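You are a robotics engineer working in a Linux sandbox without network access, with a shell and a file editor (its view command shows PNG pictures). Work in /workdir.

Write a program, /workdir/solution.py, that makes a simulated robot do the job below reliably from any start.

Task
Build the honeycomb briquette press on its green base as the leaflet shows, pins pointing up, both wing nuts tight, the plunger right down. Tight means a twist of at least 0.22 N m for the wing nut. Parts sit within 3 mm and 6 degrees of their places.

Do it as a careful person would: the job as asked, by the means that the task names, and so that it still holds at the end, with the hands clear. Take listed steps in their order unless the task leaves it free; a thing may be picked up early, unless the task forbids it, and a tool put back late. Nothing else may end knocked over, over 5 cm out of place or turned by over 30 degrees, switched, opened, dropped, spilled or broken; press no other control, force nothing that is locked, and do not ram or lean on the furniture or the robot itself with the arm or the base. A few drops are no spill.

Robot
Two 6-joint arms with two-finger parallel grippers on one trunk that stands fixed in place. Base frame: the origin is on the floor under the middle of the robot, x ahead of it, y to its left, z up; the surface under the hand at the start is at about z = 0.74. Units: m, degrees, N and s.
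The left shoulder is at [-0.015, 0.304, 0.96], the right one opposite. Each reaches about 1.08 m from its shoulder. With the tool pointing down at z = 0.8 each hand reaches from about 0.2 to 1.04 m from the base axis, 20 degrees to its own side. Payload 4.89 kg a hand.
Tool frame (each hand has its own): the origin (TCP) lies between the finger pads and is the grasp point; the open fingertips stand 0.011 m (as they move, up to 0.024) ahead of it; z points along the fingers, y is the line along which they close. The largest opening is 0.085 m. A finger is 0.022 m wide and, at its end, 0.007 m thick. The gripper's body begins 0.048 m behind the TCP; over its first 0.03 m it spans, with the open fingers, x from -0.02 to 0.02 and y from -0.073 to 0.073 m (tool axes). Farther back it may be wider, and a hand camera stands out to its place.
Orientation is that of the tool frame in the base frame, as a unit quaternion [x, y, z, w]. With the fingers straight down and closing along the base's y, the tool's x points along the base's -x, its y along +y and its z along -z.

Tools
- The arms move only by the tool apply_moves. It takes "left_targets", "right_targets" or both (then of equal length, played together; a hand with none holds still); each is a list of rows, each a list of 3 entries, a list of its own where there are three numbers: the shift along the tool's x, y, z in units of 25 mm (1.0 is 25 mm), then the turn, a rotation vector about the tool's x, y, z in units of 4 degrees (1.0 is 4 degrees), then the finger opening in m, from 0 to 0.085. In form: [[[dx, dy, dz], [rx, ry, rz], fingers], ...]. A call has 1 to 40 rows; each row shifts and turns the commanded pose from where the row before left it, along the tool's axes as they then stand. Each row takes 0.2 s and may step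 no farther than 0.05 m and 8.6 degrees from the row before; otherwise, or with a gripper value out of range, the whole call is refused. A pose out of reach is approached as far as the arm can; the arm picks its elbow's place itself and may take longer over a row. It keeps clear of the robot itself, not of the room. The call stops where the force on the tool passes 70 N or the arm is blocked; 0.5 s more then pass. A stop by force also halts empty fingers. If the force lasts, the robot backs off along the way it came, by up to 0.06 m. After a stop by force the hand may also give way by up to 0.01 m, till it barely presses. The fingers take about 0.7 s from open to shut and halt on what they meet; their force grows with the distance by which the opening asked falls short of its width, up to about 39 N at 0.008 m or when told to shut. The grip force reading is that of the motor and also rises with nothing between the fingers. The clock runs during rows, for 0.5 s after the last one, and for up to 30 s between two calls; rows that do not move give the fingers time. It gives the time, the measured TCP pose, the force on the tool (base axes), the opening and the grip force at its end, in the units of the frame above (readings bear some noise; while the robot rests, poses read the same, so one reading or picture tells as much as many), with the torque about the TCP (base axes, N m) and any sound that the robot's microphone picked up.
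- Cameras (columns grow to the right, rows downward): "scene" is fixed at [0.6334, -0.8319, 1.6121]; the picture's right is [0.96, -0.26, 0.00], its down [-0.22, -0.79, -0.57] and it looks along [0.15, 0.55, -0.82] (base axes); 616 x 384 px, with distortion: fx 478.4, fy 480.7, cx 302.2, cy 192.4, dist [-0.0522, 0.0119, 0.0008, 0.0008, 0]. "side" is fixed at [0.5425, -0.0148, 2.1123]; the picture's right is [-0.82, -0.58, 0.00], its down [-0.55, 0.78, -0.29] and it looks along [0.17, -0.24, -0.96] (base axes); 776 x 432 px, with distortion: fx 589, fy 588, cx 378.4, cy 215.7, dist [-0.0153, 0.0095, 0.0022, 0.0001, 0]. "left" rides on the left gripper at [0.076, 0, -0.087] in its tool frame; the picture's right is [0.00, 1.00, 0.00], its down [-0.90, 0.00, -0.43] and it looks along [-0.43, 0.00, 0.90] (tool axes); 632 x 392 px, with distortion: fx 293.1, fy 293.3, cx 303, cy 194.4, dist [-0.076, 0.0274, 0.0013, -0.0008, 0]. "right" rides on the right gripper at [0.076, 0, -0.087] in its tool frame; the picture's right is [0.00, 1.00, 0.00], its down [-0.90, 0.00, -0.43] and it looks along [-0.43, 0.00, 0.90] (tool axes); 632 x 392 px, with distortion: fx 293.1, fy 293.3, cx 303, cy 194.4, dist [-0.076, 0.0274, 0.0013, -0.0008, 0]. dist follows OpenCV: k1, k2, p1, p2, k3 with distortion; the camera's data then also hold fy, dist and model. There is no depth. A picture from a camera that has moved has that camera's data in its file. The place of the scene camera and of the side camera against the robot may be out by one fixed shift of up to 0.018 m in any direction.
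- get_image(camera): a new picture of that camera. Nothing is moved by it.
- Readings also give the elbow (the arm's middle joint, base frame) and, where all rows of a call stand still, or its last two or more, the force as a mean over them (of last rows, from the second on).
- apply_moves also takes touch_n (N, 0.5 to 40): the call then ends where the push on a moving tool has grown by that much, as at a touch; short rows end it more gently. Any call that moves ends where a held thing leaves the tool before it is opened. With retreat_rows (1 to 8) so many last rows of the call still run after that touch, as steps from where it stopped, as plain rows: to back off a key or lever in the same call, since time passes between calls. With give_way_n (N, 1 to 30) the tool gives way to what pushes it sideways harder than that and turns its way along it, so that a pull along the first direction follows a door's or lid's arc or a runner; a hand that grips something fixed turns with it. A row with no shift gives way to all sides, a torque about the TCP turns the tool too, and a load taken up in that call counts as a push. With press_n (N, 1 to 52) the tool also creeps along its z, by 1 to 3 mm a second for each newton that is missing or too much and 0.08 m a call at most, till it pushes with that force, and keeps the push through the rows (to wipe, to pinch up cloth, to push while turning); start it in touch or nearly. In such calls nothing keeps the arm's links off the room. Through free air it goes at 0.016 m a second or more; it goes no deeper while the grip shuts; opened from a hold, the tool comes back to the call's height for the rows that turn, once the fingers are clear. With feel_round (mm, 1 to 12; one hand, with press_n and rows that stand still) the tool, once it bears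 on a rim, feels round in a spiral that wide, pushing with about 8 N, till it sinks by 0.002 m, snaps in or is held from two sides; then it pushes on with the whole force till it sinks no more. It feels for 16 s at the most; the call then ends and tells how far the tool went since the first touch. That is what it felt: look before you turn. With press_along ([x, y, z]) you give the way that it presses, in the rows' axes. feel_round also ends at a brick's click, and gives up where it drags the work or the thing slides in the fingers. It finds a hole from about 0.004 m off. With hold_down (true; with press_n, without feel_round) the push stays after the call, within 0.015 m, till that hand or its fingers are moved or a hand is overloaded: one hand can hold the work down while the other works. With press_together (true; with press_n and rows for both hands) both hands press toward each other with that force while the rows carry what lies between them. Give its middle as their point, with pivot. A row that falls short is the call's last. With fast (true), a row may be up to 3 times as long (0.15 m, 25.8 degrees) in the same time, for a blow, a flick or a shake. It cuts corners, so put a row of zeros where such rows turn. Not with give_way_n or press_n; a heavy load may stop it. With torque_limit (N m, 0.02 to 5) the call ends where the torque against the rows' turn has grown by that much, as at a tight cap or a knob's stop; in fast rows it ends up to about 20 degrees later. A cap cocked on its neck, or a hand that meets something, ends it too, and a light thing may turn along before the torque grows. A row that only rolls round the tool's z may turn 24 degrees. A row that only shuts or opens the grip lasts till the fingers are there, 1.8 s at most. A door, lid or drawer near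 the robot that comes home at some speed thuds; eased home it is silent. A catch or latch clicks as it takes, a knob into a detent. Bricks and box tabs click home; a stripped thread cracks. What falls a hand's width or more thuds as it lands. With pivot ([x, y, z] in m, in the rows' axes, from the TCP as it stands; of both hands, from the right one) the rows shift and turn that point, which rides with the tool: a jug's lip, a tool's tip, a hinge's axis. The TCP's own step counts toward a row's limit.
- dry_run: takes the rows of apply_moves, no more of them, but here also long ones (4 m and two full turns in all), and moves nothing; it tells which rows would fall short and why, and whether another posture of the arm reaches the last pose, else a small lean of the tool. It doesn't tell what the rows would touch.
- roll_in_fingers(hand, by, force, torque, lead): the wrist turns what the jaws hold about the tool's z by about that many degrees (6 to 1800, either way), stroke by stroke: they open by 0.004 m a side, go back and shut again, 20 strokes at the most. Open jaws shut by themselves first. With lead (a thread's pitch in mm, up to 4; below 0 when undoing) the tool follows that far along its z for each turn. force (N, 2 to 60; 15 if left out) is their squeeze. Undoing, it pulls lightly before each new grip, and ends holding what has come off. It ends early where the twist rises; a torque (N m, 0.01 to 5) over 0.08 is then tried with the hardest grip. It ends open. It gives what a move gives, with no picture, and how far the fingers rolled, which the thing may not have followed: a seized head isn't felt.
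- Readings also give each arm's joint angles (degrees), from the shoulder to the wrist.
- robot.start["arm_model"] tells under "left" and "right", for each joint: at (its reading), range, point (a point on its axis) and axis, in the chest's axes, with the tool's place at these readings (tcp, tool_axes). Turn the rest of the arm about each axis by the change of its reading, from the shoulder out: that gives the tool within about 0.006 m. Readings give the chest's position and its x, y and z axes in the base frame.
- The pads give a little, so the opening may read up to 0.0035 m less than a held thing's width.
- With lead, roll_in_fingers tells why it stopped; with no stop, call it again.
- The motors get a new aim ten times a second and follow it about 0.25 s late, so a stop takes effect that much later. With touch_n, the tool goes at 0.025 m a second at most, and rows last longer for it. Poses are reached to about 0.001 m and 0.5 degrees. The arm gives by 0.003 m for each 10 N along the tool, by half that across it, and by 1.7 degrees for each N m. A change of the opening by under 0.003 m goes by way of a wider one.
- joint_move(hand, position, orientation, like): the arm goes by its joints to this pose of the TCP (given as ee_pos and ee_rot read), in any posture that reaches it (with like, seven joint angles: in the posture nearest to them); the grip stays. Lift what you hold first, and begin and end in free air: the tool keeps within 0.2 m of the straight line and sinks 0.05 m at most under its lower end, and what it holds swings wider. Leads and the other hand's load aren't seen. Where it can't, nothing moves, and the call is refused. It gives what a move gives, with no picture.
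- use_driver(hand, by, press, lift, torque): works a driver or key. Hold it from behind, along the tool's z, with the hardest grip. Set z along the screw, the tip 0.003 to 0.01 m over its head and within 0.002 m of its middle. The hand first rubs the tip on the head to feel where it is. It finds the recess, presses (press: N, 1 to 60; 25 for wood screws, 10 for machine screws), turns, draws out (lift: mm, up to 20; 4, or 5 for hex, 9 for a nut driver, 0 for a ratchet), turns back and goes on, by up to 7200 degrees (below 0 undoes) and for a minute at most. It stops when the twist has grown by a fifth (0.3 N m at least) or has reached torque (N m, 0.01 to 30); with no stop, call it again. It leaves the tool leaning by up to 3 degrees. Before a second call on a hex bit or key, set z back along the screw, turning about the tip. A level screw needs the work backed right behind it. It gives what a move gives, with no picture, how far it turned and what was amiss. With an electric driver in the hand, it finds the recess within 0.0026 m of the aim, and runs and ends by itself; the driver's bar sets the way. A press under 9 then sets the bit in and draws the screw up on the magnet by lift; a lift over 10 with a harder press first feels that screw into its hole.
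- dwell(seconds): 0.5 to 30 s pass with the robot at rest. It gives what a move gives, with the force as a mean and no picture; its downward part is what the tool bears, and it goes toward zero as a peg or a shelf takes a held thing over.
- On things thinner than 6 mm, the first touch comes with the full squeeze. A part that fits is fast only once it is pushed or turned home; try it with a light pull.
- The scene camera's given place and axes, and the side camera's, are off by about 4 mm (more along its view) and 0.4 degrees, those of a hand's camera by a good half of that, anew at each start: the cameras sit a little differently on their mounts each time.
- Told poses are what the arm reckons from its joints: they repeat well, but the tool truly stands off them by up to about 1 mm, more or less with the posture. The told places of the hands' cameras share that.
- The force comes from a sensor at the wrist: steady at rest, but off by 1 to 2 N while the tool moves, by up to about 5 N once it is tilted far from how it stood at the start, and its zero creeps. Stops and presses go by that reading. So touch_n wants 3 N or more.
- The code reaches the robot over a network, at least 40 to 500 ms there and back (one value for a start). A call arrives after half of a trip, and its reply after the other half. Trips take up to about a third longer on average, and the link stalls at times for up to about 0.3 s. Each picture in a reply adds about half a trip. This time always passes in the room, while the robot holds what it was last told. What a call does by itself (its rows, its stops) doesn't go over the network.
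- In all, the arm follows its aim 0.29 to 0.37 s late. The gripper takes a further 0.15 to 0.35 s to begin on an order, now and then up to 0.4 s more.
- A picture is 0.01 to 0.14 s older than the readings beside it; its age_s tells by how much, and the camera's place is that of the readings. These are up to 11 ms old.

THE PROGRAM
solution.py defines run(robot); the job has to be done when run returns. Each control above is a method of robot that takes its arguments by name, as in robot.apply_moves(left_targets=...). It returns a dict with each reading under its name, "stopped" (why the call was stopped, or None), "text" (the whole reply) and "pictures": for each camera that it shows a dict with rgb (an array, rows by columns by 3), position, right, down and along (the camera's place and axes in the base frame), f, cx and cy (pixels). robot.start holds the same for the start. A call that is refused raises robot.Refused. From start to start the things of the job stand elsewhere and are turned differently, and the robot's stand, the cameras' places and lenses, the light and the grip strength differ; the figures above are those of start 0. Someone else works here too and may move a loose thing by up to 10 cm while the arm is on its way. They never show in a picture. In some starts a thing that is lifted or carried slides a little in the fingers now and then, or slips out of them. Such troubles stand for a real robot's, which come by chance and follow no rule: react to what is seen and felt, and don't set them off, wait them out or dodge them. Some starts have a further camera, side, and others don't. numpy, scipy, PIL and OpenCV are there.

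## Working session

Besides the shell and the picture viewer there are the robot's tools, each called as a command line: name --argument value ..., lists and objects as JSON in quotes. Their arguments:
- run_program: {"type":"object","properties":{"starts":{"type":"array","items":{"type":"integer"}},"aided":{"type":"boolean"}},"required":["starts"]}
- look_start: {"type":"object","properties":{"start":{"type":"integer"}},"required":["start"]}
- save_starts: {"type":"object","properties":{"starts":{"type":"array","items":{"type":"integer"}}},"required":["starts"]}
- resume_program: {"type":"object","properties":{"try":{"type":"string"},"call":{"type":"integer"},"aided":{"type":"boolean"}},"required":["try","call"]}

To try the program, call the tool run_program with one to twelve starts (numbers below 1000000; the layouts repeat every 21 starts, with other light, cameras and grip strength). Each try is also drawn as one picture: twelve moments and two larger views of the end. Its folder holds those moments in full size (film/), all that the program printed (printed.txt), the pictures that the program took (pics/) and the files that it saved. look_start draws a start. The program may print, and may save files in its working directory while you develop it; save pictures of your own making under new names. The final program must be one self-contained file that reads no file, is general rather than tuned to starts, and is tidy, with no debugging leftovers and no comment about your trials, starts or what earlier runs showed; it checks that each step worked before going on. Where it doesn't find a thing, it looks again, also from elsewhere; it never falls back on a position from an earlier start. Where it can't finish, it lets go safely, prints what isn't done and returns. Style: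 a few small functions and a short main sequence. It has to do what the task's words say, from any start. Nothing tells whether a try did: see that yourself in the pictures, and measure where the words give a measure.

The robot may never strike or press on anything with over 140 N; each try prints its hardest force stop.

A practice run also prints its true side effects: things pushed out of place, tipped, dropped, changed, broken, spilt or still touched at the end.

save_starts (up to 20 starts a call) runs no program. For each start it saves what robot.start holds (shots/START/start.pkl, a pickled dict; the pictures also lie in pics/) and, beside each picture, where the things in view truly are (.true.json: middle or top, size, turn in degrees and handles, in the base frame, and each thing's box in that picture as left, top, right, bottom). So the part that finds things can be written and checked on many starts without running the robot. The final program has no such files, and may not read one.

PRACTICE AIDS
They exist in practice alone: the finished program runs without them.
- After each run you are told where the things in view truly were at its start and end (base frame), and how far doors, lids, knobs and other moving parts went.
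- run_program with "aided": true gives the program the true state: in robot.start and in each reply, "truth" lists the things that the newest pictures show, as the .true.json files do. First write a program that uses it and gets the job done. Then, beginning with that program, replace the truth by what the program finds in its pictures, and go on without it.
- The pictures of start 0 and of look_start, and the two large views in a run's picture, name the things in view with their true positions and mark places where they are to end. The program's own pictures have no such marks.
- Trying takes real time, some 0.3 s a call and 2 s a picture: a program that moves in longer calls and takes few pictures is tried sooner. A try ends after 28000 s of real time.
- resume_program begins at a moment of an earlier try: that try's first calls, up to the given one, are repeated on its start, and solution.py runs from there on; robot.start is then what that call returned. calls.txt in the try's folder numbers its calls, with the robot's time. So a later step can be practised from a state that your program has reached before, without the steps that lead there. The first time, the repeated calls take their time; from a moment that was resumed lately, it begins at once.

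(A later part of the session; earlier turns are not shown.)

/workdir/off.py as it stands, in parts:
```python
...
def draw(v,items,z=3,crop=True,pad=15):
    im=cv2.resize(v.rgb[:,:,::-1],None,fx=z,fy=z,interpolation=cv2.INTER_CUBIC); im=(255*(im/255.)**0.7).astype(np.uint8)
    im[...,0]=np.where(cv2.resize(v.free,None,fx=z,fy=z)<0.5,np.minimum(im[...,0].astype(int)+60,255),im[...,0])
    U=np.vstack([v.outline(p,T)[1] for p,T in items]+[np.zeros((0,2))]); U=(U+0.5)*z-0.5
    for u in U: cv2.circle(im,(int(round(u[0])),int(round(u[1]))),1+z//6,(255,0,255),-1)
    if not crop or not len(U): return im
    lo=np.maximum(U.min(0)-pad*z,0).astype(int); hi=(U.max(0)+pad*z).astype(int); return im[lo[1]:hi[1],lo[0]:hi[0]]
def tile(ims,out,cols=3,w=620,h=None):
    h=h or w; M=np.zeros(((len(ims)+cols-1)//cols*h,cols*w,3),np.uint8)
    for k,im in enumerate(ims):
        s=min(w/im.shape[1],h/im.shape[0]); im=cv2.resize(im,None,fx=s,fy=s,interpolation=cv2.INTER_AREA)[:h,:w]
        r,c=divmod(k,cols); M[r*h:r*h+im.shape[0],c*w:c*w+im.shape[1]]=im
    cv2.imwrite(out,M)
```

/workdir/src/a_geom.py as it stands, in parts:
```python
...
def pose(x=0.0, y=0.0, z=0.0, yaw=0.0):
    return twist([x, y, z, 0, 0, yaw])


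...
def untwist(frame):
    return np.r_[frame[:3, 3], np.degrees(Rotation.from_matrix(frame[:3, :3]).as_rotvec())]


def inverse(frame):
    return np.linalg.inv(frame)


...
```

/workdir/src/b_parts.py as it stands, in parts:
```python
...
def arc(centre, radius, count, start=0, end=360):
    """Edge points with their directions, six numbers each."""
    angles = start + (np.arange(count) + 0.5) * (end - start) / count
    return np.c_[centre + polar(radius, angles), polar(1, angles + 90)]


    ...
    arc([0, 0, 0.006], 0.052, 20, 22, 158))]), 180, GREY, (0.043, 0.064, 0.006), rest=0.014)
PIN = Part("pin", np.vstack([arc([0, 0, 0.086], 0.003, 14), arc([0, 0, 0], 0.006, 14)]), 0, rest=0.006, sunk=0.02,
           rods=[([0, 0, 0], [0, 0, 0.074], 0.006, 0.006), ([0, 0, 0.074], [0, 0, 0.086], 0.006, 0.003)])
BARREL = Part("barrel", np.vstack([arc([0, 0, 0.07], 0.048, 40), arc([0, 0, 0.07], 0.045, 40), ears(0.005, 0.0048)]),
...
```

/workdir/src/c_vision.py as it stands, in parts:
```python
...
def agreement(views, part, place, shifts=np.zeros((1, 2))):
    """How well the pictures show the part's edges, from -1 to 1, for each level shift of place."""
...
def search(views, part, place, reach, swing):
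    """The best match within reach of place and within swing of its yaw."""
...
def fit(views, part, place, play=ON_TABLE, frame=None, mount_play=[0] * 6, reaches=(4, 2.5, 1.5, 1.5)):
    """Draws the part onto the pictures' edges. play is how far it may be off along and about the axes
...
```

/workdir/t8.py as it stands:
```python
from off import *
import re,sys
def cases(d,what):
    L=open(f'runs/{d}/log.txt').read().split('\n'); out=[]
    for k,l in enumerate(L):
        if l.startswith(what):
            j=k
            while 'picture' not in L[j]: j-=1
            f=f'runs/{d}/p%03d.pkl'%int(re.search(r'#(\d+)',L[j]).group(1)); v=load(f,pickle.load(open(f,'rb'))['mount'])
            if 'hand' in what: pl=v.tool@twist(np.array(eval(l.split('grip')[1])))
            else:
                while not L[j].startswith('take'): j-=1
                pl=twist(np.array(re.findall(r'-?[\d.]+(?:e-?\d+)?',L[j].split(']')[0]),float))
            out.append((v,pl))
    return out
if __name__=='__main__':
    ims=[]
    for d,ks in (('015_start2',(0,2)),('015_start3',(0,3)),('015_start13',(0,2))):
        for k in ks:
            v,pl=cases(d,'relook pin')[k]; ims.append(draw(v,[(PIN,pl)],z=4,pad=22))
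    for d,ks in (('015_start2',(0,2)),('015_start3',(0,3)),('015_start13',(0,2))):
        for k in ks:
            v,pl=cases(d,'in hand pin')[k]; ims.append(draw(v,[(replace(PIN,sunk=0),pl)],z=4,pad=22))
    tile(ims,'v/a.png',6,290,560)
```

View /workdir/v/a.png

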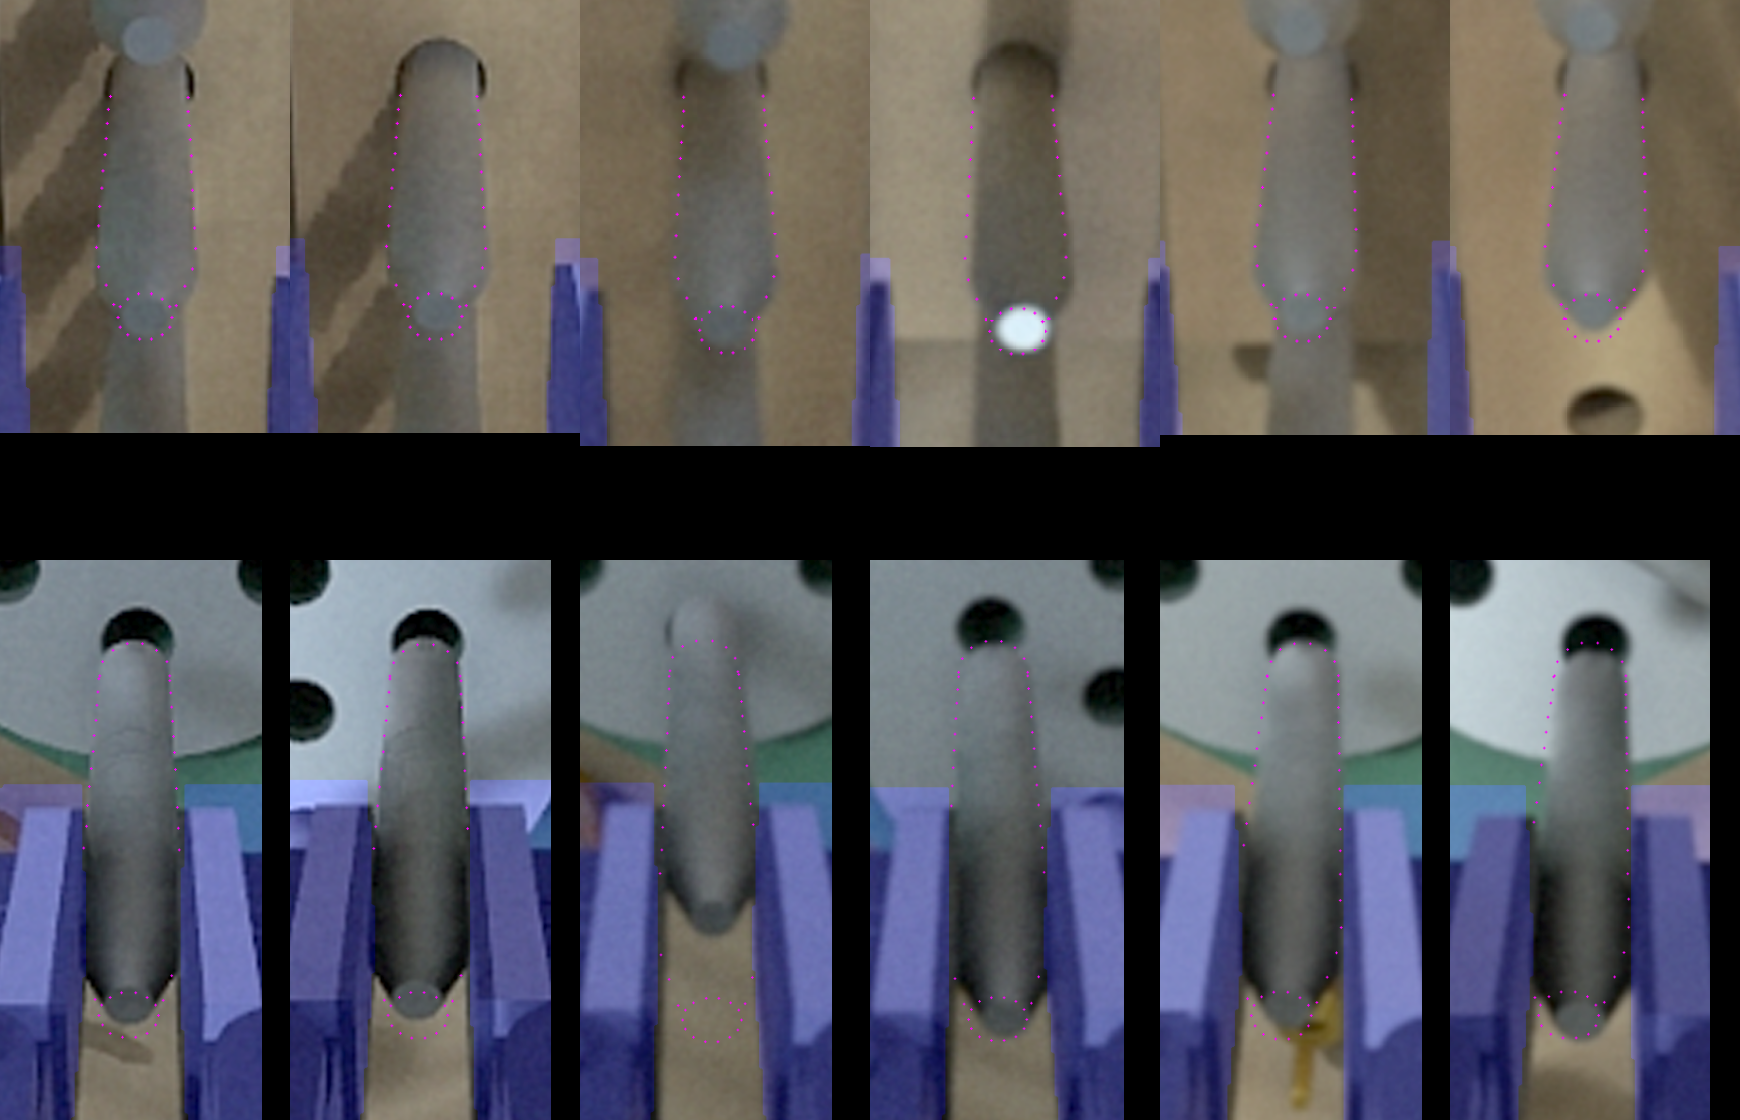

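```bash
cd /workdir && python3 - <<'E'
import re
s=open('src/b_parts.py').read()
s=s.replace('arc([0, 0, 0.086], 0.003, 14)','arc([0, 0, 0.086], 0.0024, 14)').replace('([0, 0, 0], [0, 0, 0.074], 0.006, 0.006), ([0, 0, 0.074], [0, 0, 0.086], 0.006, 0.003)','([0, 0, 0], [0, 0, 0.077], 0.006, 0.006), ([0, 0, 0.077], [0, 0, 0.086], 0.006, 0.0024)')
open('src/b_parts.py','w').write(s)
E
cat > t10.py <<'E'
from t8 import *
def mm(T):
    d = untwist(T); return '[%4.1f %4.1f %4.1f|%4.1f %4.1f]' % (*(d[:3] * 1e3), *d[3:5])
P=replace(PIN,sunk=0)
for d in ('2','3','4','8','9','13'):
    print(d)
    for v,pl in cases('015_start'+d,'relook pin'):
        a=fit([v],PIN,search([v],PIN,pl,0.003,3)); b=fit([v],PIN,pl,[.001,.001,0,0,0,0],reaches=(2.5,1.5,1.5))
        print('  R %.2f'%agreement([v],PIN,pl)[0],mm(inverse(pl)@a),'%.2f'%agreement([v],PIN,a)[0],mm(inverse(pl)@b),'%.2f'%agreement([v],PIN,b)[0])
    for v,pl in cases('015_start'+d,'in hand pin'):
        r=[fit([v],P,v.tool@pose(z=z)@inverse(v.tool)@pl,(0.001, 0.001, 0.002, 1, 2, 0),v.tool) for z in (0,.004,.008,.012)]
        print('  H %.2f'%agreement([v],P,pl)[0],' '.join(mm(inverse(pl)@x)+'%.2f'%agreement([v],P,x)[0] for x in r))
E
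python3 t10.py
```

```text
2
  R 0.52 [ 0.2  0.1  0.0| 0.0  0.0] 0.53 [ 0.2  0.1  0.0| 0.0  0.0] 0.53
  R 0.61 [ 0.3  0.2  0.0| 0.0  0.0] 0.65 [ 0.3  0.2  0.0| 0.0  0.0] 0.64
  R 0.45 [-0.6  0.3  0.0| 0.0  0.0] 0.50 [-0.5  0.3  0.0| 0.0  0.0] 0.50
  R 0.49 [-0.6  0.2  0.0| 0.0  0.0] 0.51 [-0.6  0.2  0.0| 0.0  0.0] 0.51
  R 0.44 [-0.7  0.3  0.0| 0.0  0.0] 0.48 [-0.6  0.3  0.0| 0.0  0.0] 0.49
  R 0.40 [-0.8  0.3  0.0| 0.0  0.0] 0.45 [-0.7  0.3  0.0| 0.0  0.0] 0.45
  R 0.19 [ 1.6  0.6  0.0| 0.0  0.0] 0.24 [-0.1  0.6  0.0| 0.0  0.0] 0.27
  H 0.37 [-0.1 -0.1 -0.8|-0.1 -0.2]0.43 [ 0.3 -0.1 -1.9|-0.1  0.0]0.43 [ 2.6 -0.0 -7.7| 0.1 -1.5]0.43 [-1.9 -0.1 -11.9| 0.0  1.1]0.38
  H 0.43 [ 0.7  0.2  0.0|-0.3 -0.5]0.56 [ 1.9  0.3 -3.4| 0.2 -1.2]0.35 [-3.4  1.0 -8.6| 0.6  1.9]0.47 [-2.1  0.7 -11.9| 0.1  1.2]0.45
  H 0.44 [-0.5 -0.0 -1.3| 0.0 -0.1]0.61 [-0.1 -0.0 -2.4|-0.0  0.1]0.60 [-3.4  0.1 -7.9| 0.0  2.0]0.54 [-2.3 -0.0 -10.8|-0.1  1.5]0.54
  H 0.50 [ 0.6  0.2 -0.3|-0.1 -0.5]0.54 [ 2.1  0.2 -4.1|-0.0 -1.4]0.44 [-1.8  0.0 -8.7|-0.2  1.0]0.47 [-0.4  0.1 -12.5|-0.1  0.2]0.44
3
  R 0.41 [-0.6 -0.3  0.0| 0.0  0.0] 0.43 [-0.5 -0.3  0.0| 0.0  0.0] 0.42
  R 0.39 [-0.5 -0.7  0.0| 0.0  0.0] 0.48 [-0.4 -0.6  0.0| 0.0  0.0] 0.48
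  R 0.45 [-0.4 -0.1  0.0| 0.0  0.0] 0.45 [-0.5 -0.0  0.0| 0.0  0.0] 0.45
  R 0.68 [-0.3  0.6  0.0| 0.0  0.0] 0.75 [-0.3  0.6  0.0| 0.0  0.0] 0.76
  R 0.43 [-0.5  0.3  0.0| 0.0  0.0] 0.46 [-0.4  0.3  0.0| 0.0  0.0] 0.46
  R 0.54 [-0.4 -0.0  0.0| 0.0  0.0] 0.53 [-0.3 -0.0  0.0| 0.0  0.0] 0.53
  R 0.30 [-0.2  0.1 -0.0| 0.0  0.0] 0.31 [-0.2  0.1  0.0| 0.0  0.0] 0.31
  H 0.21 [-0.6  0.2  0.7|-0.1  0.4]0.21 [-2.4  0.8 -3.8| 0.2  1.4]0.17 [-2.7  0.5 -8.2|-0.0  1.4]0.24 [-0.8  0.2 -12.7| 0.3  0.3]0.16
  H 0.37 [ 0.3  0.4 -0.2|-0.3 -0.2]0.50 [ 1.2  0.8 -2.8| 0.6 -0.6]0.39 [ 0.5  0.5 -8.6| 0.1 -0.3]0.29 [-3.3 -0.1 -11.3|-0.6  2.0]0.46
  H 0.46 [ 0.5  0.6 -0.4| 0.1 -0.4]0.53 [ 2.6  0.8 -5.3| 0.6 -1.8]0.39 [-3.7  0.1 -7.8|-0.1  2.3]0.46 [-2.3  0.2 -12.0|-0.2  1.4]0.46
  H 0.27 [ 0.9  0.8  0.2|-0.1 -0.6]0.42 [ 2.2  0.9 -2.9| 0.7 -1.2]0.28 [-0.7  0.5 -8.3|-0.2  0.4]0.25 [-3.6  0.3 -12.3|-0.1  1.9]0.41
  H 0.10 [-1.2  0.5  0.0| 0.3  0.7]0.10 [ 0.7  0.8 -3.8| 0.4 -0.3]0.15 [-3.7  0.1 -7.8|-0.3  2.3]0.37 [-2.5 -0.0 -11.2|-0.3  1.6]0.36
  H 0.13 [ 1.3 -0.1 -0.4|-0.2 -0.8]0.13 [-0.0  0.5 -4.2| 0.6  0.2]0.11 [-3.9 -0.2 -6.6|-0.2  2.7]0.34 [-2.1 -0.2 -11.4|-0.6  1.7]0.36
4
  R 0.47 [ 0.2 -0.4  0.0| 0.0  0.0] 0.51 [ 0.2 -0.4  0.0| 0.0  0.0] 0.51
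  R 0.48 [ 0.2 -0.0  0.0| 0.0  0.0] 0.49 [ 0.2 -0.0  0.0| 0.0  0.0] 0.49
  R 0.45 [-0.1 -0.2  0.0| 0.0  0.0] 0.45 [-0.1 -0.2  0.0| 0.0  0.0] 0.45
  R 0.56 [-0.9 -0.2  0.0| 0.0  0.0] 0.61 [-0.8 -0.2  0.0| 0.0  0.0] 0.61
  R 0.34 [-0.2 -0.4  0.0| 0.0  0.0] 0.34 [-0.2 -0.4  0.0| 0.0  0.0] 0.34
  R 0.67 [-0.8 -0.1  0.0| 0.0  0.0] 0.69 [-0.8 -0.1  0.0| 0.0  0.0] 0.69
  R 0.51 [ 0.2 -0.6  0.0| 0.0  0.0] 0.59 [ 0.2 -0.6  0.0| 0.0  0.0] 0.59
  H 0.30 [ 1.3 -0.1  0.3| 0.3 -0.9]0.46 [ 3.6 -0.1 -5.0| 0.2 -2.4]0.41 [-1.7 -0.4 -8.1|-0.1  1.1]0.35 [-2.2  0.1 -11.1| 0.4  1.5]0.39
  H 0.30 [ 1.9 -0.3  0.9|-0.2 -1.1]0.55 [-1.8 -0.7 -4.0|-0.4  1.1]0.24 [-1.7 -0.6 -8.1|-0.2  1.1]0.36 [-2.8 -0.5 -11.9|-0.3  1.7]0.46
  H 0.30 [ 1.4 -0.8  0.1|-0.0 -0.9]0.50 [ 2.8 -0.7 -3.3| 0.0 -1.7]0.34 [-1.4 -1.2 -8.0|-0.5  0.9]0.38 [-2.0 -0.4 -12.4| 0.1  1.1]0.46
  H 0.27 [-0.1 -0.1 -1.1| 0.4 -0.2]0.45 [ 0.4 -0.1 -2.2| 0.2  0.1]0.43 [ 2.6 -0.0 -8.0| 0.3 -1.5]0.40 [-1.8 -0.4 -11.6|-0.1  1.2]0.34
8
  R 0.51 [-0.2  0.2  0.0| 0.0  0.0] 0.52 [-0.2  0.2  0.0| 0.0  0.0] 0.52
  R 0.51 [-0.1  0.3  0.0| 0.0  0.0] 0.54 [-0.1  0.3  0.0| 0.0  0.0] 0.54
  R 0.41 [ 0.0  0.3  0.0| 0.0  0.0] 0.44 [ 0.1  0.3  0.0| 0.0  0.0] 0.44
  R 0.71 [ 0.6  0.1 -0.0| 0.0  0.0] 0.78 [ 0.6  0.1  0.0| 0.0  0.0] 0.78
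  R 0.45 [-0.3  0.3  0.0| 0.0  0.0] 0.47 [-0.3  0.3  0.0| 0.0  0.0] 0.48
  R 0.51 [-0.1  0.5  0.0| 0.0  0.0] 0.57 [-0.1  0.5  0.0| 0.0  0.0] 0.58
  R 0.29 [ 0.3  0.7  0.0| 0.0  0.0] 0.38 [ 0.2  0.7  0.0| 0.0  0.0] 0.38
  H 0.26 [ 1.5  0.3  0.9| 0.0 -0.8]0.38 [-0.3  0.2 -4.3|-0.0  0.2]0.20 [-3.3  0.9 -8.6| 0.6  1.8]0.39 [-1.8  0.7 -12.4| 0.5  1.0]0.39
  H 0.50 [ 0.7 -0.1 -0.4|-0.3 -0.6]0.55 [ 1.5  0.1 -2.0| 0.3 -0.6]0.46 [-1.2 -0.2 -8.4|-0.3  0.8]0.44 [-2.8 -0.5 -11.2|-0.4  1.7]0.45
  H 0.17 [-0.8  0.6  0.7| 0.2  0.7]0.20 [ 0.2  0.9 -4.5| 0.3  0.1]0.19 [-3.2  0.4 -8.4|-0.2  2.2]0.43 [-1.6  0.6 -12.2| 0.2  1.3]0.37
  H 0.33 [-2.8  0.1  1.2| 0.0  1.9]0.44 [-1.0  0.1 -3.4|-0.3  0.6]0.54 [-3.1 -0.1 -8.8|-0.2  1.6]0.49 [-2.1 -0.0 -11.1|-0.3  1.3]0.52
  H 0.24 [ 3.0  0.8 -0.1| 0.4 -2.0]0.37 [ 0.3  0.7 -5.0| 0.4 -0.2]0.35 [ 0.3  0.8 -8.5| 0.4 -0.1]0.36 [-2.4  1.1 -11.3| 0.8  1.7]0.50
9
  R 0.50 [-0.4  0.4 -0.0| 0.0  0.0] 0.54 [-0.3  0.4  0.0| 0.0  0.0] 0.54
  R 0.31 [-0.7  0.9  0.0| 0.0  0.0] 0.51 [-0.4  0.9  0.0| 0.0  0.0] 0.52
  R 0.46 [-0.5  0.7  0.0| 0.0  0.0] 0.60 [-0.5  0.6  0.0| 0.0  0.0] 0.60
  R 0.48 [-0.5  0.4  0.0| 0.0  0.0] 0.53 [-0.4  0.4  0.0| 0.0  0.0] 0.53
  R 0.35 [-0.2  0.8  0.0| 0.0  0.0] 0.50 [-0.2  0.8  0.0| 0.0  0.0] 0.50
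  R 0.31 [-0.6  0.9  0.0| 0.0  0.0] 0.52 [-0.5  0.9  0.0| 0.0  0.0] 0.52
  R 0.26 [-0.1  0.7  0.0| 0.0  0.0] 0.35 [-0.1  0.7  0.0| 0.0  0.0] 0.35
  H 0.40 [ 0.6  0.9 -0.0| 0.1 -0.5]0.56 [ 2.1  1.1 -4.1| 0.7 -1.3]0.39 [-2.7  0.5 -7.7|-0.2  1.7]0.46 [-0.6  0.8 -13.2| 0.1  0.2]0.45
  H 0.27 [ 0.7  0.3 -0.3|-0.3 -0.6]0.39 [ 2.0  0.5 -3.5| 0.3 -1.2]0.25 [-5.2  0.3 -7.2|-0.1  3.1]0.39 [-3.7  0.3 -11.4|-0.0  2.1]0.34
  H 0.34 [ 1.0  0.4  0.3|-0.5 -0.7]0.49 [-0.0  0.5 -3.9| 0.2  0.1]0.25 [-4.0  0.4 -7.7|-0.1  2.6]0.47 [-2.9  0.4 -11.2|-0.1  1.8]0.45
13
  R 0.53 [-0.4 -0.1  0.0| 0.0  0.0] 0.52 [-0.2 -0.0  0.0| 0.0  0.0] 0.53
  R 0.47 [-0.5  0.2  0.0| 0.0  0.0] 0.48 [-0.5  0.2  0.0| 0.0  0.0] 0.48
  R 0.45 [-0.6  0.0  0.0| 0.0  0.0] 0.46 [-0.5  0.0  0.0| 0.0  0.0] 0.46
  R 0.41 [-0.4 -0.5  0.0| 0.0  0.0] 0.46 [-0.4 -0.4  0.0| 0.0  0.0] 0.46
  R 0.41 [-0.4 -0.4  0.0| 0.0  0.0] 0.46 [-0.3 -0.3  0.0| 0.0  0.0] 0.46
  R 0.42 [-0.5 -0.5  0.0| 0.0  0.0] 0.48 [-0.5 -0.5  0.0| 0.0  0.0] 0.48
  R -0.03 [-1.2 -0.9  0.0| 0.0  0.0] 0.04 [ 0.3 -0.6  0.0| 0.0  0.0] 0.02
  H 0.31 [ 0.4  0.4 -0.6| 0.0 -0.4]0.39 [ 1.0  0.5 -1.8| 0.2 -0.2]0.38 [ 0.1  0.6 -7.4| 0.2  0.1]0.30 [-1.9  0.2 -12.2|-0.1  1.0]0.36
  H 0.13 [ 0.6 -0.3 -0.6|-0.5 -0.4]0.14 [-3.6  0.1 -4.4| 0.1  2.1]0.37 [-2.3  0.3 -8.3| 0.2  1.3]0.33 [-1.1  0.1 -11.8| 0.0  0.8]0.36
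  H 0.32 [ 1.9  0.5  0.8|-0.3 -1.0]0.56 [ 0.3  0.6 -4.2|-0.1 -0.1]0.31 [-2.3  1.0 -9.0| 0.2  1.3]0.47 [-1.2  0.7 -12.3| 0.1  0.7]0.48
  H 0.26 [ 1.5  0.3  0.8|-0.5 -0.9]0.51 [-1.2  0.4 -4.7|-0.2  0.6]0.35 [-3.1  0.8 -8.7| 0.1  1.7]0.44 [-2.0  0.6 -11.9| 0.0  1.2]0.45
  H 0.13 [ 1.3  0.7  0.5|-0.1 -0.8]0.32 [-0.7  1.2 -5.0| 0.6  0.2]0.13 [-0.7  0.8 -8.2|-0.0  0.5]0.16 [-0.0  0.8 -12.7| 0.3 -0.0]0.13
```

```bash
cd /workdir && cat > t11.py <<'E'
from t8 import *
P=replace(PIN,sunk=0); ims=[]
for d in ('2','3','4','8','9','13'):
    for k,(v,pl) in enumerate(cases('015_start'+d,'in hand pin')[:4]):
        im=draw(v,[(P,pl)],z=4,pad=12); cv2.putText(im,f'{d}/{k}',(2,20),0,0.7,(0,255,255),2); ims.append(im)
tile(ims,'v/a.png',12,160,450)
E
python3 t11.py
```

```text
(no output)
```

View /workdir/v/a.png

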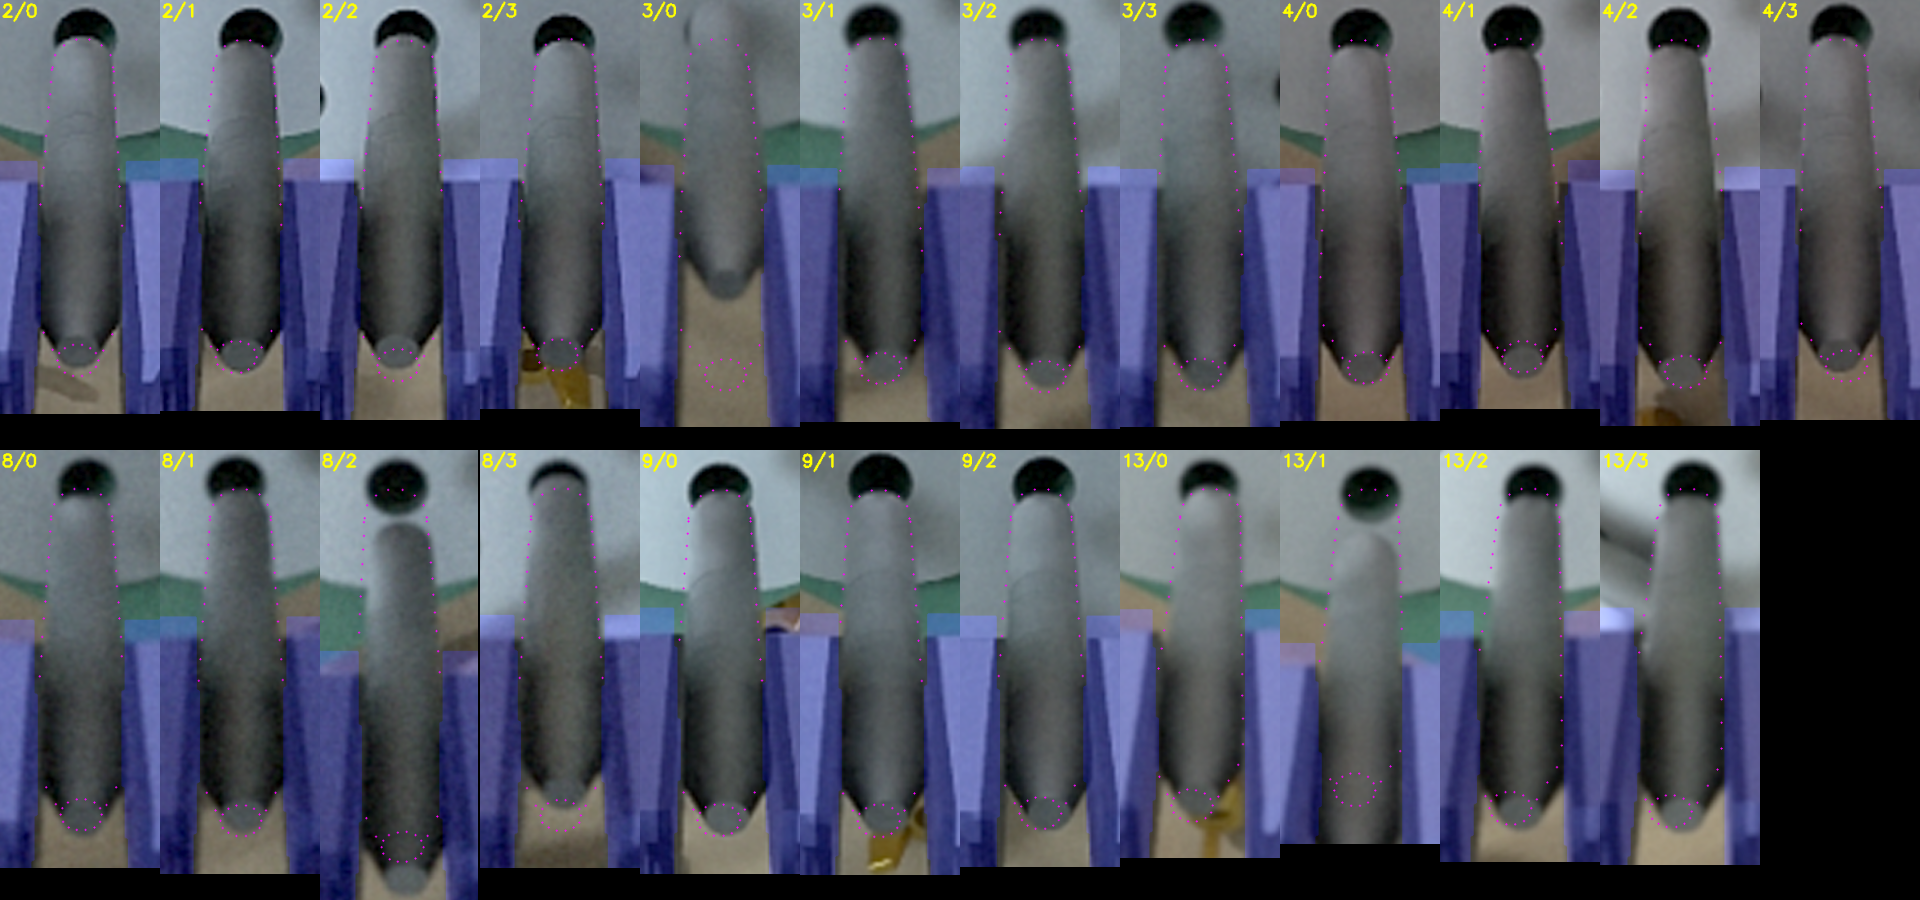

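```bash
cd /workdir && for d in 014_start0 014_start7 014_start17 014_start1 014_start5; do echo == $d; grep -E "^(in hand|lowered|felt|placed|tight|TROUBLE)" runs/$d/log.txt | cut -c1-130 | awk '{printf "%s\n",$0}' | grep -v "^placed pin" | sed 's/grip.*//' ; done | head -170
```

```text
== 014_start0
in hand wing nut [0.5605] [0.0 -1.2 0.0 | -0.0 0.1 -0.0] w 0.0046 F [-0.6  0.2  0.1] [-0.03 -0.1   0.01]
lowered [-0.1 0.1 -0.2 | -0.0 -0.1 -0.1] dz 0.2 [-0.6  0.3  1.2]
placed wing nut [0.5734] [0.4 -0.2 -0.9 | -0.5 -0.9 0.6]
in hand lifting plate [0.8944] [1.9 -0.0 0.0 | -0.1 -2.8 -0.1] w 0.0319 F [-0.5 -0.2 -1.8] [ 0.1  -0.17  0.01]
lowered [0.4 -0.1 -6.8 | 0.2 0.3 0.1] dz 6.8 [-0.1 -0.1 -1. ]
felt [-0.1 0.1 0.6 | 0.4 0.4 -1.1] dz -0.6 [11.3  0.7  5.4]
lowered [-0.0 0.1 0.6 | 0.3 0.2 -1.1] dz -0.6 [ 0.8 -0.1 -1.6]
placed lifting plate [0.875] [-0.2 -0.3 -0.4 | 0.2 -0.5 0.4]
in hand pin [0.3992] [1.2 0.2 0.3 | 0.3 0.1 -0.0] w 0.0122 F [-0.5  0.  -0.4] [ 0.   -0.08  0.01]
lowered [-0.1 -0.5 0.5 | -0.0 0.1 0.0] dz -0.5 [-0.6  0.   0.3]
in hand pin [0.4101] [-0.1 -0.1 -0.0 | 0.1 1.0 -0.0] w 0.0122 F [-0.2  0.2 -0.7] [-0.04 -0.06  0.01]
lowered [-0.3 -0.2 -0.0 | 0.0 0.2 0.0] dz 0.0 [ 0.2 -0.5  1.2]
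in hand pin [0.4052] [0.6 -0.4 0.1 | 0.4 0.6 0.0] w 0.0122 F [-0.6  0.  -0.6] [-0.01 -0.08  0.  ]
lowered [-0.4 0.2 -0.1 | 0.2 0.1 -0.1] dz 0.1 [-0.8  0.3  0.8]
in hand pin [0.2031] [-0.1 0.0 -0.1 | 0.1 0.8 0.0] w 0.0122 F [ 0.   0.  -0.5] [-0.02 -0.03  0.01]
lowered [-0.2 -0.2 -0.4 | -0.0 -0.0 0.1] dz 0.4 [-0.3 -0.5  0.9]
in hand pin [0.3062] [0.9 0.8 0.2 | -0.0 -0.2 -0.0] w 0.0122 F [-0.4 -0.1 -0.6] [ 0.02 -0.08  0.  ]
lowered [-0.0 -0.4 0.2 | 0.0 0.1 -0.0] dz -0.2 [ 0.3 -0.3  0.5]
in hand pin [0.4114] [0.7 -0.6 0.1 | 0.5 0.4 0.0] w 0.0122 F [-0.3  0.2 -0.8] [-0.05 -0.07  0.01]
lowered [0.2 0.2 0.1 | 0.2 -0.1 0.1] dz -0.1 [-0.5 -0.4  1. ]
in hand pin [0.4374] [0.9 0.2 0.2 | 0.1 0.1 0.0] w 0.0122 F [ 0.3 -0.2 -0.9] [ 0.    0.02 -0.01]
lowered [0.1 -0.5 0.3 | -0.0 -0.1 0.1] dz -0.3 [ 0.3 -0.5  0.9]
in hand barrel [0.7917] [-0.4 0.2 0.2 | -0.6 -0.1 0.2] w 0.0042 F [-0.5  0.2 -5.9] [0.18 0.07 0.01]
lowered [-0.7 -1.0 -3.5 | 0.1 -0.3 -0.1] dz 3.5 [-0.6  0.1 -4.4]
felt [1.0 -0.4 0.5 | -0.1 -2.6 -0.4] dz -0.5 [ 2.   1.4 -5.4]
lowered [0.8 -0.0 0.2 | -0.2 -2.5 -0.3] dz -0.2 [ 0.1 -0.1 -4.3]
placed barrel [0.7805] [-0.1 -0.0 -0.8 | 0.1 0.2 0.1]
in hand plunger [0.6861] [-0.1 -0.7 0.0 | -0.3 -0.2 -0.2] w 0.0217 F [ 0.   0.1 -3.3] [-0.04 -0.02  0.01]
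lowered [-0.1 -0.2 0.2 | 0.0 0.0 -0.3] dz -0.2 [-0.4  0.  -1.9]
placed plunger [0.683] [0.2 -0.0 -0.0 | 0.6 0.0 0.1]
in hand wing nut [0.4592] [-0.4 0.1 0.0 | 0.0 0.1 0.0] w 0.0046 F [-0.7 -0.1 -0.6] [-0.03 -0.11  0.01]
lowered [-0.0 -0.5 -7.8 | 0.1 0.1 0.2] dz 7.8 [ 0.4  0.1 -0.7]
tight 12 dz 0.3
placed wing nut [0.5712] [1.3 -0.1 -1.7 | 0.3 -1.7 1.0]
TROUBLE wing nut the hand did not get to its goal
in hand wing nut [0.492] [-0.1 0.3 0.0 | 0.0 0.2 0.0] w 0.0046 F [-0.6  0.1 -0.4] [-0.04 -0.09  0.  ]
lowered [-0.3 0.0 -7.7 | 0.2 -0.0 -0.1] dz 7.7 [ 0.   0.1 -0.2]
tight 12 dz -0.3
placed wing nut [0.5467] [0.3 0.1 -1.1 | 0.3 1.2 1.1]
in hand collar [0.748] [-1.3 -0.8 0.5 | -0.6 0.2 -0.4] w 0.0061 F [-1.1 -0.9  1.4] [ 0.24 -0.17  0.11]
lowered [-0.3 -0.1 -1.5 | 0.2 0.1 0.3] dz 1.4 [-1.  -1.2  2.5]
placed collar [0.8654] [0.3 -0.9 -0.1 | 0.1 0.1 0.0]
in hand plunger [0.6225] [0.4 -0.5 0.3 | -0.2 -0.2 -0.1] w 0.0217 F [-0.3  0.3 -4.2] [-0.09 -0.06 -0.02]
lowered [0.6 -0.5 -72.3 | 0.1 -0.2 0.0] dz 72.3 [-0.3  0.1 -2.4]
felt [-0.0 -1.7 -68.9 | 0.7 1.8 -3.7] dz 68.9 [1.1 2.8 4.4]
lowered [-0.1 -1.4 -68.8 | 0.9 1.5 -3.8] dz 68.8 [ 0.5  1.2 -2.8]
felt [-1.0 -1.2 -68.2 | 1.4 1.7 -6.4] dz 68.2 [0.  2.5 4.1]
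lowered [-3.6 -1.7 -0.0 | 0.9 1.4 -4.8] dz 0.0 [ 0.6  1.9 -2.3]
placed plunger [0.3662] [-0.0 2.2 -0.6 | -0.4 0.2 3.7]
== 014_start7
in hand wing nut [0.6276] [-0.3 -0.2 0.1 | -0.0 0.5 0.4] w 0.0359 F [-0.1 -0.6 -0.6] [ 0.08 -0.01  0.02]
lowered [-0.0 0.2 0.1 | 0.2 -0.1 -0.1] dz -0.1 [ 0.6 -0.6  0.2]
placed wing nut [0.6316] [0.3 -0.7 -1.0 | 0.1 0.1 -0.2]
in hand lifting plate [0.8659] [-0.5 -0.5 -0.1 | -0.3 -0.3 0.2] w 0.0319 F [ 0.8 -0.9 -1.9] [0.19 0.04 0.01]
lowered [-0.4 -0.1 -0.1 | -0.0 -0.1 -0.0] dz 0.1 [ 0.  -0.2  0.7]
placed lifting plate [0.857] [0.1 0.3 -0.3 | 0.0 -0.6 -0.1]
in hand pin [0.2962] [0.6 -0.0 -0.0 | -0.2 1.3 0.0] w 0.012 F [ 0.1 -0.6 -0.5] [0.09 0.01 0.01]
lowered [-0.6 -0.6 -20.4 | 0.0 0.0 -0.1] dz 20.4 [-0.6 -0.7  0.1]
felt [-3.5 -0.9 0.0 | -0.5 -0.7 -0.0] dz 0.0 [-0.3 -0.3  0.4]
lowered [-3.5 -1.0 0.2 | -0.6 -0.8 -0.0] dz -0.1 [ 0.4 -1.2  0.4]
in hand pin [0.2286] [1.1 0.5 0.2 | 0.3 1.0 0.0] w 0.012 F [-0.5 -0.6 -0.9] [ 0.09 -0.07  0.01]
lowered [-1.1 0.0 0.1 | 0.2 -0.2 -0.2] dz -0.1 [ 0.3 -0.7 -0.1]
in hand pin [0.3952] [0.4 -0.2 0.1 | -0.0 0.2 -0.0] w 0.012 F [-0.3 -0.5 -0.9] [ 0.07 -0.04  0.  ]
lowered [0.7 -0.3 0.4 | -0.1 -0.1 0.1] dz -0.4 [ 0.3 -0.7  0.9]
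in hand pin [0.2903] [0.1 -0.0 0.0 | -0.0 -0.2 0.0] w 0.012 F [ 0.3 -0.1 -0.8] [0.02 0.04 0.  ]
lowered [-0.2 0.0 -0.1 | 0.0 -0.2 0.1] dz 0.1 [ 1.3 -0.9  1.1]
in hand pin [0.2588] [1.6 0.2 0.3 | -0.3 0.9 0.0] w 0.0115 F [-0.5 -0.5 -0.4] [ 0.08 -0.08 -0.02]
lowered [-0.7 -0.2 -19.7 | 0.0 -0.1 0.0] dz 19.7 [ 0.2 -0.2  0.3]
felt [-0.1 1.6 0.6 | 1.3 0.4 0.0] dz -0.6 [-0.7 -0.6  1.2]
lowered [0.2 1.6 0.7 | 1.4 0.5 0.0] dz -0.7 [-0.4 -0.8  0.4]
in hand pin [0.3769] [1.0 0.1 0.2 | -0.0 -0.1 -0.0] w 0.012 F [ 0.3  0.1 -0.1] [-0.01  0.07  0.  ]
lowered [-0.1 0.4 0.2 | -0.1 0.0 -0.1] dz -0.2 [ 0.2 -0.4  0.5]
in hand pin [0.3653] [0.8 -0.4 0.2 | 0.0 -0.5 0.0] w 0.012 F [-0.3 -0.6 -0.5] [ 0.09 -0.04  0.02]
lowered [-0.4 -0.5 0.2 | 0.1 -0.2 -0.2] dz -0.2 [ 0.2 -0.3  1.3]
in hand barrel [0.7358] [-0.2 0.6 0.2 | -0.5 -0.2 0.3] w 0.004 F [-0.3 -0.3 -5.3] [0.21 0.14 0.02]
lowered [-0.5 -0.5 -2.3 | 0.1 -0.2 0.1] dz 2.3 [ 0.5  1.2 -5.4]
felt [0.7 0.8 -0.0 | 1.5 -0.4 1.8] dz 0.0 [1.8 5.4 2.9]
lowered [0.7 1.0 -0.0 | 1.6 -0.4 1.6] dz 0.0 [ 3.7  3.3 -3.3]
placed barrel [0.7546] [-0.4 0.2 -0.4 | -0.0 0.2 -0.2]
in hand plunger [0.6948] [-0.0 -0.3 -0.3 | -0.0 -0.0 -0.0] w 0.0216 F [-0.1 -0.6 -3.3] [ 0.08 -0.02  0.01]
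lowered [-0.1 0.3 -0.4 | -0.0 0.0 -0.2] dz 0.4 [-0.1 -0.3 -2. ]
placed plunger [0.634] [-0.5 -0.2 0.1 | 0.2 0.0 0.1]
in hand wing nut [0.4452] [0.1 0.2 0.0 | 0.0 0.1 -0.0] w 0.0044 F [ 0.7 -0.1  0.2] [ 0.01  0.1  -0.01]
lowered [-0.2 0.0 -7.8 | 0.1 0.1 -0.0] dz 7.8 [ 0.2 -1.1  1.3]
tight 12 dz -0.6
placed wing nut [0.5287] [1.0 -0.1 -1.1 | 0.3 -1.4 1.1]
in hand wing nut [0.4076] [0.1 -0.6 -0.0 | -0.0 -0.1 -0.0] w 0.0044 F [ 0.1 -0.2  0.4] [0.03 0.01 0.  ]
lowered [-0.2 -0.2 -7.4 | 0.0 -0.2 -0.1] dz 7.4 [ 0.6 -0.2  0.8]
tight 12 dz -0.3
placed wing nut [0.5562] [0.4 -0.5 -1.0 | -0.3 0.9 0.9]
in hand collar [0.7002] [-1.2 -0.4 0.5 | -0.7 -0.1 -0.4] w 0.0061 F [ 0.7 -1.   0.4] [ 0.24  0.07 -0.04]
lowered [-0.6 -0.2 -1.5 | 0.1 -0.1 0.1] dz 1.4 [ 0.8 -2.   1.5]
placed collar [0.854] [0.4 -0.7 -0.3 | 0.1 -0.0 0.0]
in hand plunger [0.6149] [-0.2 0.2 0.2 | -0.1 0.2 -0.0] w 0.0216 F [ 1.3 -0.6 -3.3] [0.09 0.18 0.  ]
lowered [0.4 0.0 -72.3 | -0.1 -0.3 0.2] dz 72.3 [ 0.4 -0.1 -1.4]
felt [-0.4 1.0 -68.7 | -0.2 0.9 -0.9] dz 68.7 [-4.   1.1  7.6]
lowered [-0.7 1.0 -68.8 | -0.4 1.1 0.4] dz 68.8 [-0.2  0.7 -0.4]
felt [-0.4 -0.3 -67.8 | -0.5 0.1 1.2] dz 67.8 [0.2 0.7 4.5]
lowered [-0.8 -0.6 -68.1 | -0.3 0.5 0.7] dz 68.1 [ 0.7 -0.3 -2.7]
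felt [-1.4 0.7 -67.0 | -0.4 0.7 -1.3] dz 67.0 [1.9 2.1 3.8]
in hand plunger [0.6003] [0.1 0.2 -1.1 | 1.3 0.3 -0.0] w 0.0216 F [ 1.5 -0.2 -3.7] [ 0.02  0.19 -0.03]
lowered [-0.8 1.6 -71.5 | -0.3 -0.4 -0.1] dz 71.5 [ 1.5 -0.5 -1.9]
felt [1.0 1.1 0.9 | -0.0 -0.2 -3.1] dz -0.9 [ 1.  -1.6  4.9]
lowered [1.2 1.1 0.9 | -0.0 -0.2 -2.5] dz -0.9 [ 1.  -1.1 -2.4]
placed plunger [0.2955] [-0.7 0.2 0.3 | 0.4 0.2 2.3]
== 014_start17
in hand wing nut [0.6183] [0.0 -0.5 0.0 | 0.0 -0.8 -0.0] w 0.0044 F [-0.2  0.1  0.3] [-0.02 -0.04  0.01]
lowered [0.2 0.3 -0.1 | 0.0 -0.2 -0.1] dz 0.1 [-0.2 -0.1  1.5]
placed wing nut [0.5474] [0.2 0.1 -0.5 | 0.1 -0.9 0.3]
in hand lifting plate [0.8691] [0.8 0.1 -0.2 | -0.0 -0.2 -0.2] w 0.0319 F [ 0.1  0.3 -1.1] [ 0.03 -0.05  0.02]
lowered [-0.4 -0.5 -2.2 | 0.1 0.7 -0.3] dz 2.2 [ 0.1 -0.1  1.1]
placed lifting plate [0.866] [0.3 -0.1 -0.2 | -0.1 -0.5 -0.0]
in hand pin [0.3219] [-0.0 1.0 -0.1 | -0.1 0.1 -0.0] w 0.0115 F [-0.4  0.3  0.3] [-0.04 -0.05  0.  ]
lowered [-0.0 0.2 0.1 | -0.1 -0.2 0.0] dz -0.1 [0.1 0.2 1.5]
in hand pin [0.3429] [0.0 0.8 -0.0 | 0.0 0.3 -0.0] w 0.012 F [-0.2 -0.2  0. ] [ 0.03 -0.03  0.02]
lowered [-0.1 -0.0 0.3 | -0.2 0.3 0.1] dz -0.3 [-0.4  0.   1.2]
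TROUBLE pin the hand did not get to its goal
in hand pin [0.2801] [-1.0 -0.1 -0.2 | -0.0 -0.2 -0.0] w 0.012 F [-0.3 -0.4 -0.1] [ 0.06 -0.05  0.02]
lowered [0.1 0.4 0.1 | 0.1 -0.1 -0.1] dz -0.1 [-0.5 -0.3  1.4]
in hand pin [0.1288] [0.7 0.1 0.1 | 0.3 -0.4 -0.0] w 0.0115 F [-0.3 -0.5 -0.2] [ 0.05 -0.04  0.03]
lowered [0.4 0.1 -3.2 | 0.2 -0.2 -0.1] dz 3.2 [-0.2 -0.1  1.5]
in hand pin [0.25] [1.2 0.6 0.2 | -0.3 0.1 -0.0] w 0.0115 F [ 0.  -0.8  0. ] [0.11 0.   0.02]
lowered [-0.5 0.0 0.4 | -0.0 0.2 -0.0] dz -0.4 [-0.1 -0.7  1.6]
in hand pin [0.4071] [0.4 -0.5 0.1 | -0.1 0.5 -0.0] w 0.012 F [-0.1 -0.8  0.1] [ 0.1  -0.02  0.04]
lowered [0.3 -0.2 -0.1 | -0.2 -0.0 -0.2] dz 0.1 [0.3 0.  1.1]
in hand pin [0.357] [0.0 -0.1 -0.1 | -0.6 0.7 -0.0] w 0.012 F [-0.2 -0.2 -0.2] [ 0.03 -0.03  0.03]
lowered [0.2 0.1 0.3 | -0.2 0.3 0.1] dz -0.3 [-1.1 -1.5  0.9]
in hand barrel [0.7756] [0.3 0.3 0.3 | -0.7 0.3 -0.7] w 0.004 F [ 0.1 -0.5 -5.3] [0.25 0.17 0.02]
lowered [-0.9 -0.4 -2.4 | -0.1 0.2 -0.0] dz 2.4 [ 0.2 -0.8 -5.3]
felt [1.0 1.5 -0.0 | 1.3 -0.5 -0.3] dz 0.0 [ 2.3  0.9 -2.3]
lowered [1.1 1.6 -0.2 | 1.1 -0.7 -0.2] dz 0.2 [ 0.4 -0.8 -5.4]
placed barrel [0.7515] [-0.6 0.2 -0.4 | -0.4 0.3 -0.4]
in hand wing nut [0.319] [-0.1 0.3 0.0 | 0.0 0.4 0.0] w 0.0044 F [-0.1 -1.   0.3] [ 0.13 -0.02  0.02]
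lowered [-0.5 0.2 -7.6 | 0.1 -0.2 -0.0] dz 7.6 [ 0.3 -0.8  1.1]
tight 12 dz 0.0
placed wing nut [0.5033] [0.7 0.3 -1.5 | -0.3 -1.6 0.9]
in hand wing nut [0.3454] [0.3 0.2 0.0 | 0.0 0.5 0.0] w 0.0044 F [-0.2 -1.1  0.3] [ 0.15 -0.03  0.02]
lowered [-0.2 0.4 -7.9 | 0.1 0.0 0.1] dz 7.9 [-0.5 -0.8  0.5]
tight 12 dz -0.3
placed wing nut [0.5186] [0.4 0.2 -1.5 | -0.1 1.6 0.3]
TROUBLE collar it is no longer there
in hand collar [0.3068] [-0.2 -0.5 0.0 | -0.4 -1.6 0.0] w 0.0053 F [-0.8 -0.5 -0.3] [ 0.11 -0.12  0.09]
lowered [0.5 -4.9 -11.7 | 0.2 -0.0 0.3] dz 12.6 [-0.5 -0.5  1.3]
felt [0.4 -0.3 -3.6 | 0.6 -0.3 -0.3] dz 3.3 [-1.  -1.2  1.5]
lowered [-0.1 -0.2 -3.6 | 0.5 -0.3 -0.3] dz 3.2 [-0.9 -0.3  0.7]
placed collar [0.8636] [0.4 -0.9 0.1 | -0.1 0.2 0.0]
in hand plunger [0.5978] [0.4 0.1 0.3 | 0.0 0.2 0.2] w 0.0216 F [ 0.  -1.4 -2.8] [ 0.18 -0.02  0.02]
lowered [0.2 0.2 -72.5 | 0.3 0.1 0.2] dz 72.5 [-0.4 -0.7 -1.1]
felt [3.5 4.1 -67.8 | 1.8 0.3 -1.4] dz 67.8 [-0.9  0.1  3.3]
lowered [3.1 4.7 -1.1 | 1.1 0.1 -1.4] dz 1.1 [-1.3 -1.2 -1.5]
placed plunger [0.2041] [-0.0 0.5 0.3 | 0.2 -0.3 1.1]
== 014_start1
in hand wing nut [0.6512] [0.5 0.7 0.0 | -0.0 -0.8 -0.0] w 0.0044 F [ 0.1  0.2 -0.4] [-0.04  0.03  0.01]
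lowered [0.0 0.4 0.2 | 0.2 0.1 -0.1] dz -0.2 [0.  0.3 1.3]
placed wing nut [0.548] [0.2 0.0 -0.9 | -0.6 -0.6 0.7]
in hand wing nut [0.662] [-0.0 -0.2 0.1 | -0.1 0.1 -0.1] w 0.036 F [0.3 0.4 0. ] [-0.05  0.03 -0.02]
lowered [-0.1 0.0 -0.0 | 0.3 -0.0 0.1] dz 0.0 [0.2 0.3 1. ]
placed wing nut [0.6618] [-0.1 -1.0 -1.2 | 0.1 0.2 0.3]
in hand lifting plate [0.8705] [-0.5 0.1 -0.2 | 0.1 -0.3 0.2] w 0.032 F [ 0.3  0.  -1.8] [ 0.06 -0.03 -0.03]
lowered [-0.4 -0.3 -8.4 | 0.0 0.1 0.0] dz 8.4 [-0.2  0.4  0.6]
felt [-0.7 0.9 0.1 | 0.0 2.7 -0.3] dz -0.1 [0.1 0.5 1.3]
lowered [-0.7 1.1 0.3 | 0.1 2.8 -0.3] dz -0.3 [-1.  -0.1  1.2]
placed lifting plate [0.8677] [-0.2 1.0 -0.4 | 0.1 -0.3 -0.0]
TROUBLE pin it did not come up
in hand pin [0.4105] [-0.0 0.1 -0.0 | 0.2 0.3 0.0] w 0.0116 F [ 0.7 -0.2  0. ] [0.02 0.09 0.  ]
lowered [0.1 -0.0 0.1 | 0.2 0.1 0.2] dz -0.1 [ 0.4 -0.2  0.8]
in hand pin [0.4153] [1.0 0.2 0.3 | 0.2 -0.3 0.0] w 0.012 F [ 0.2 -0.1  0. ] [ 0.01  0.03 -0.03]
lowered [-0.1 -0.3 0.3 | 0.0 0.4 0.1] dz -0.3 [ 0.5 -0.2  0.7]
in hand pin [0.4246] [0.2 -0.0 0.1 | -0.1 0.5 -0.0] w 0.012 F [ 0.5 -0.4 -0.1] [ 0.05  0.06 -0.02]
```

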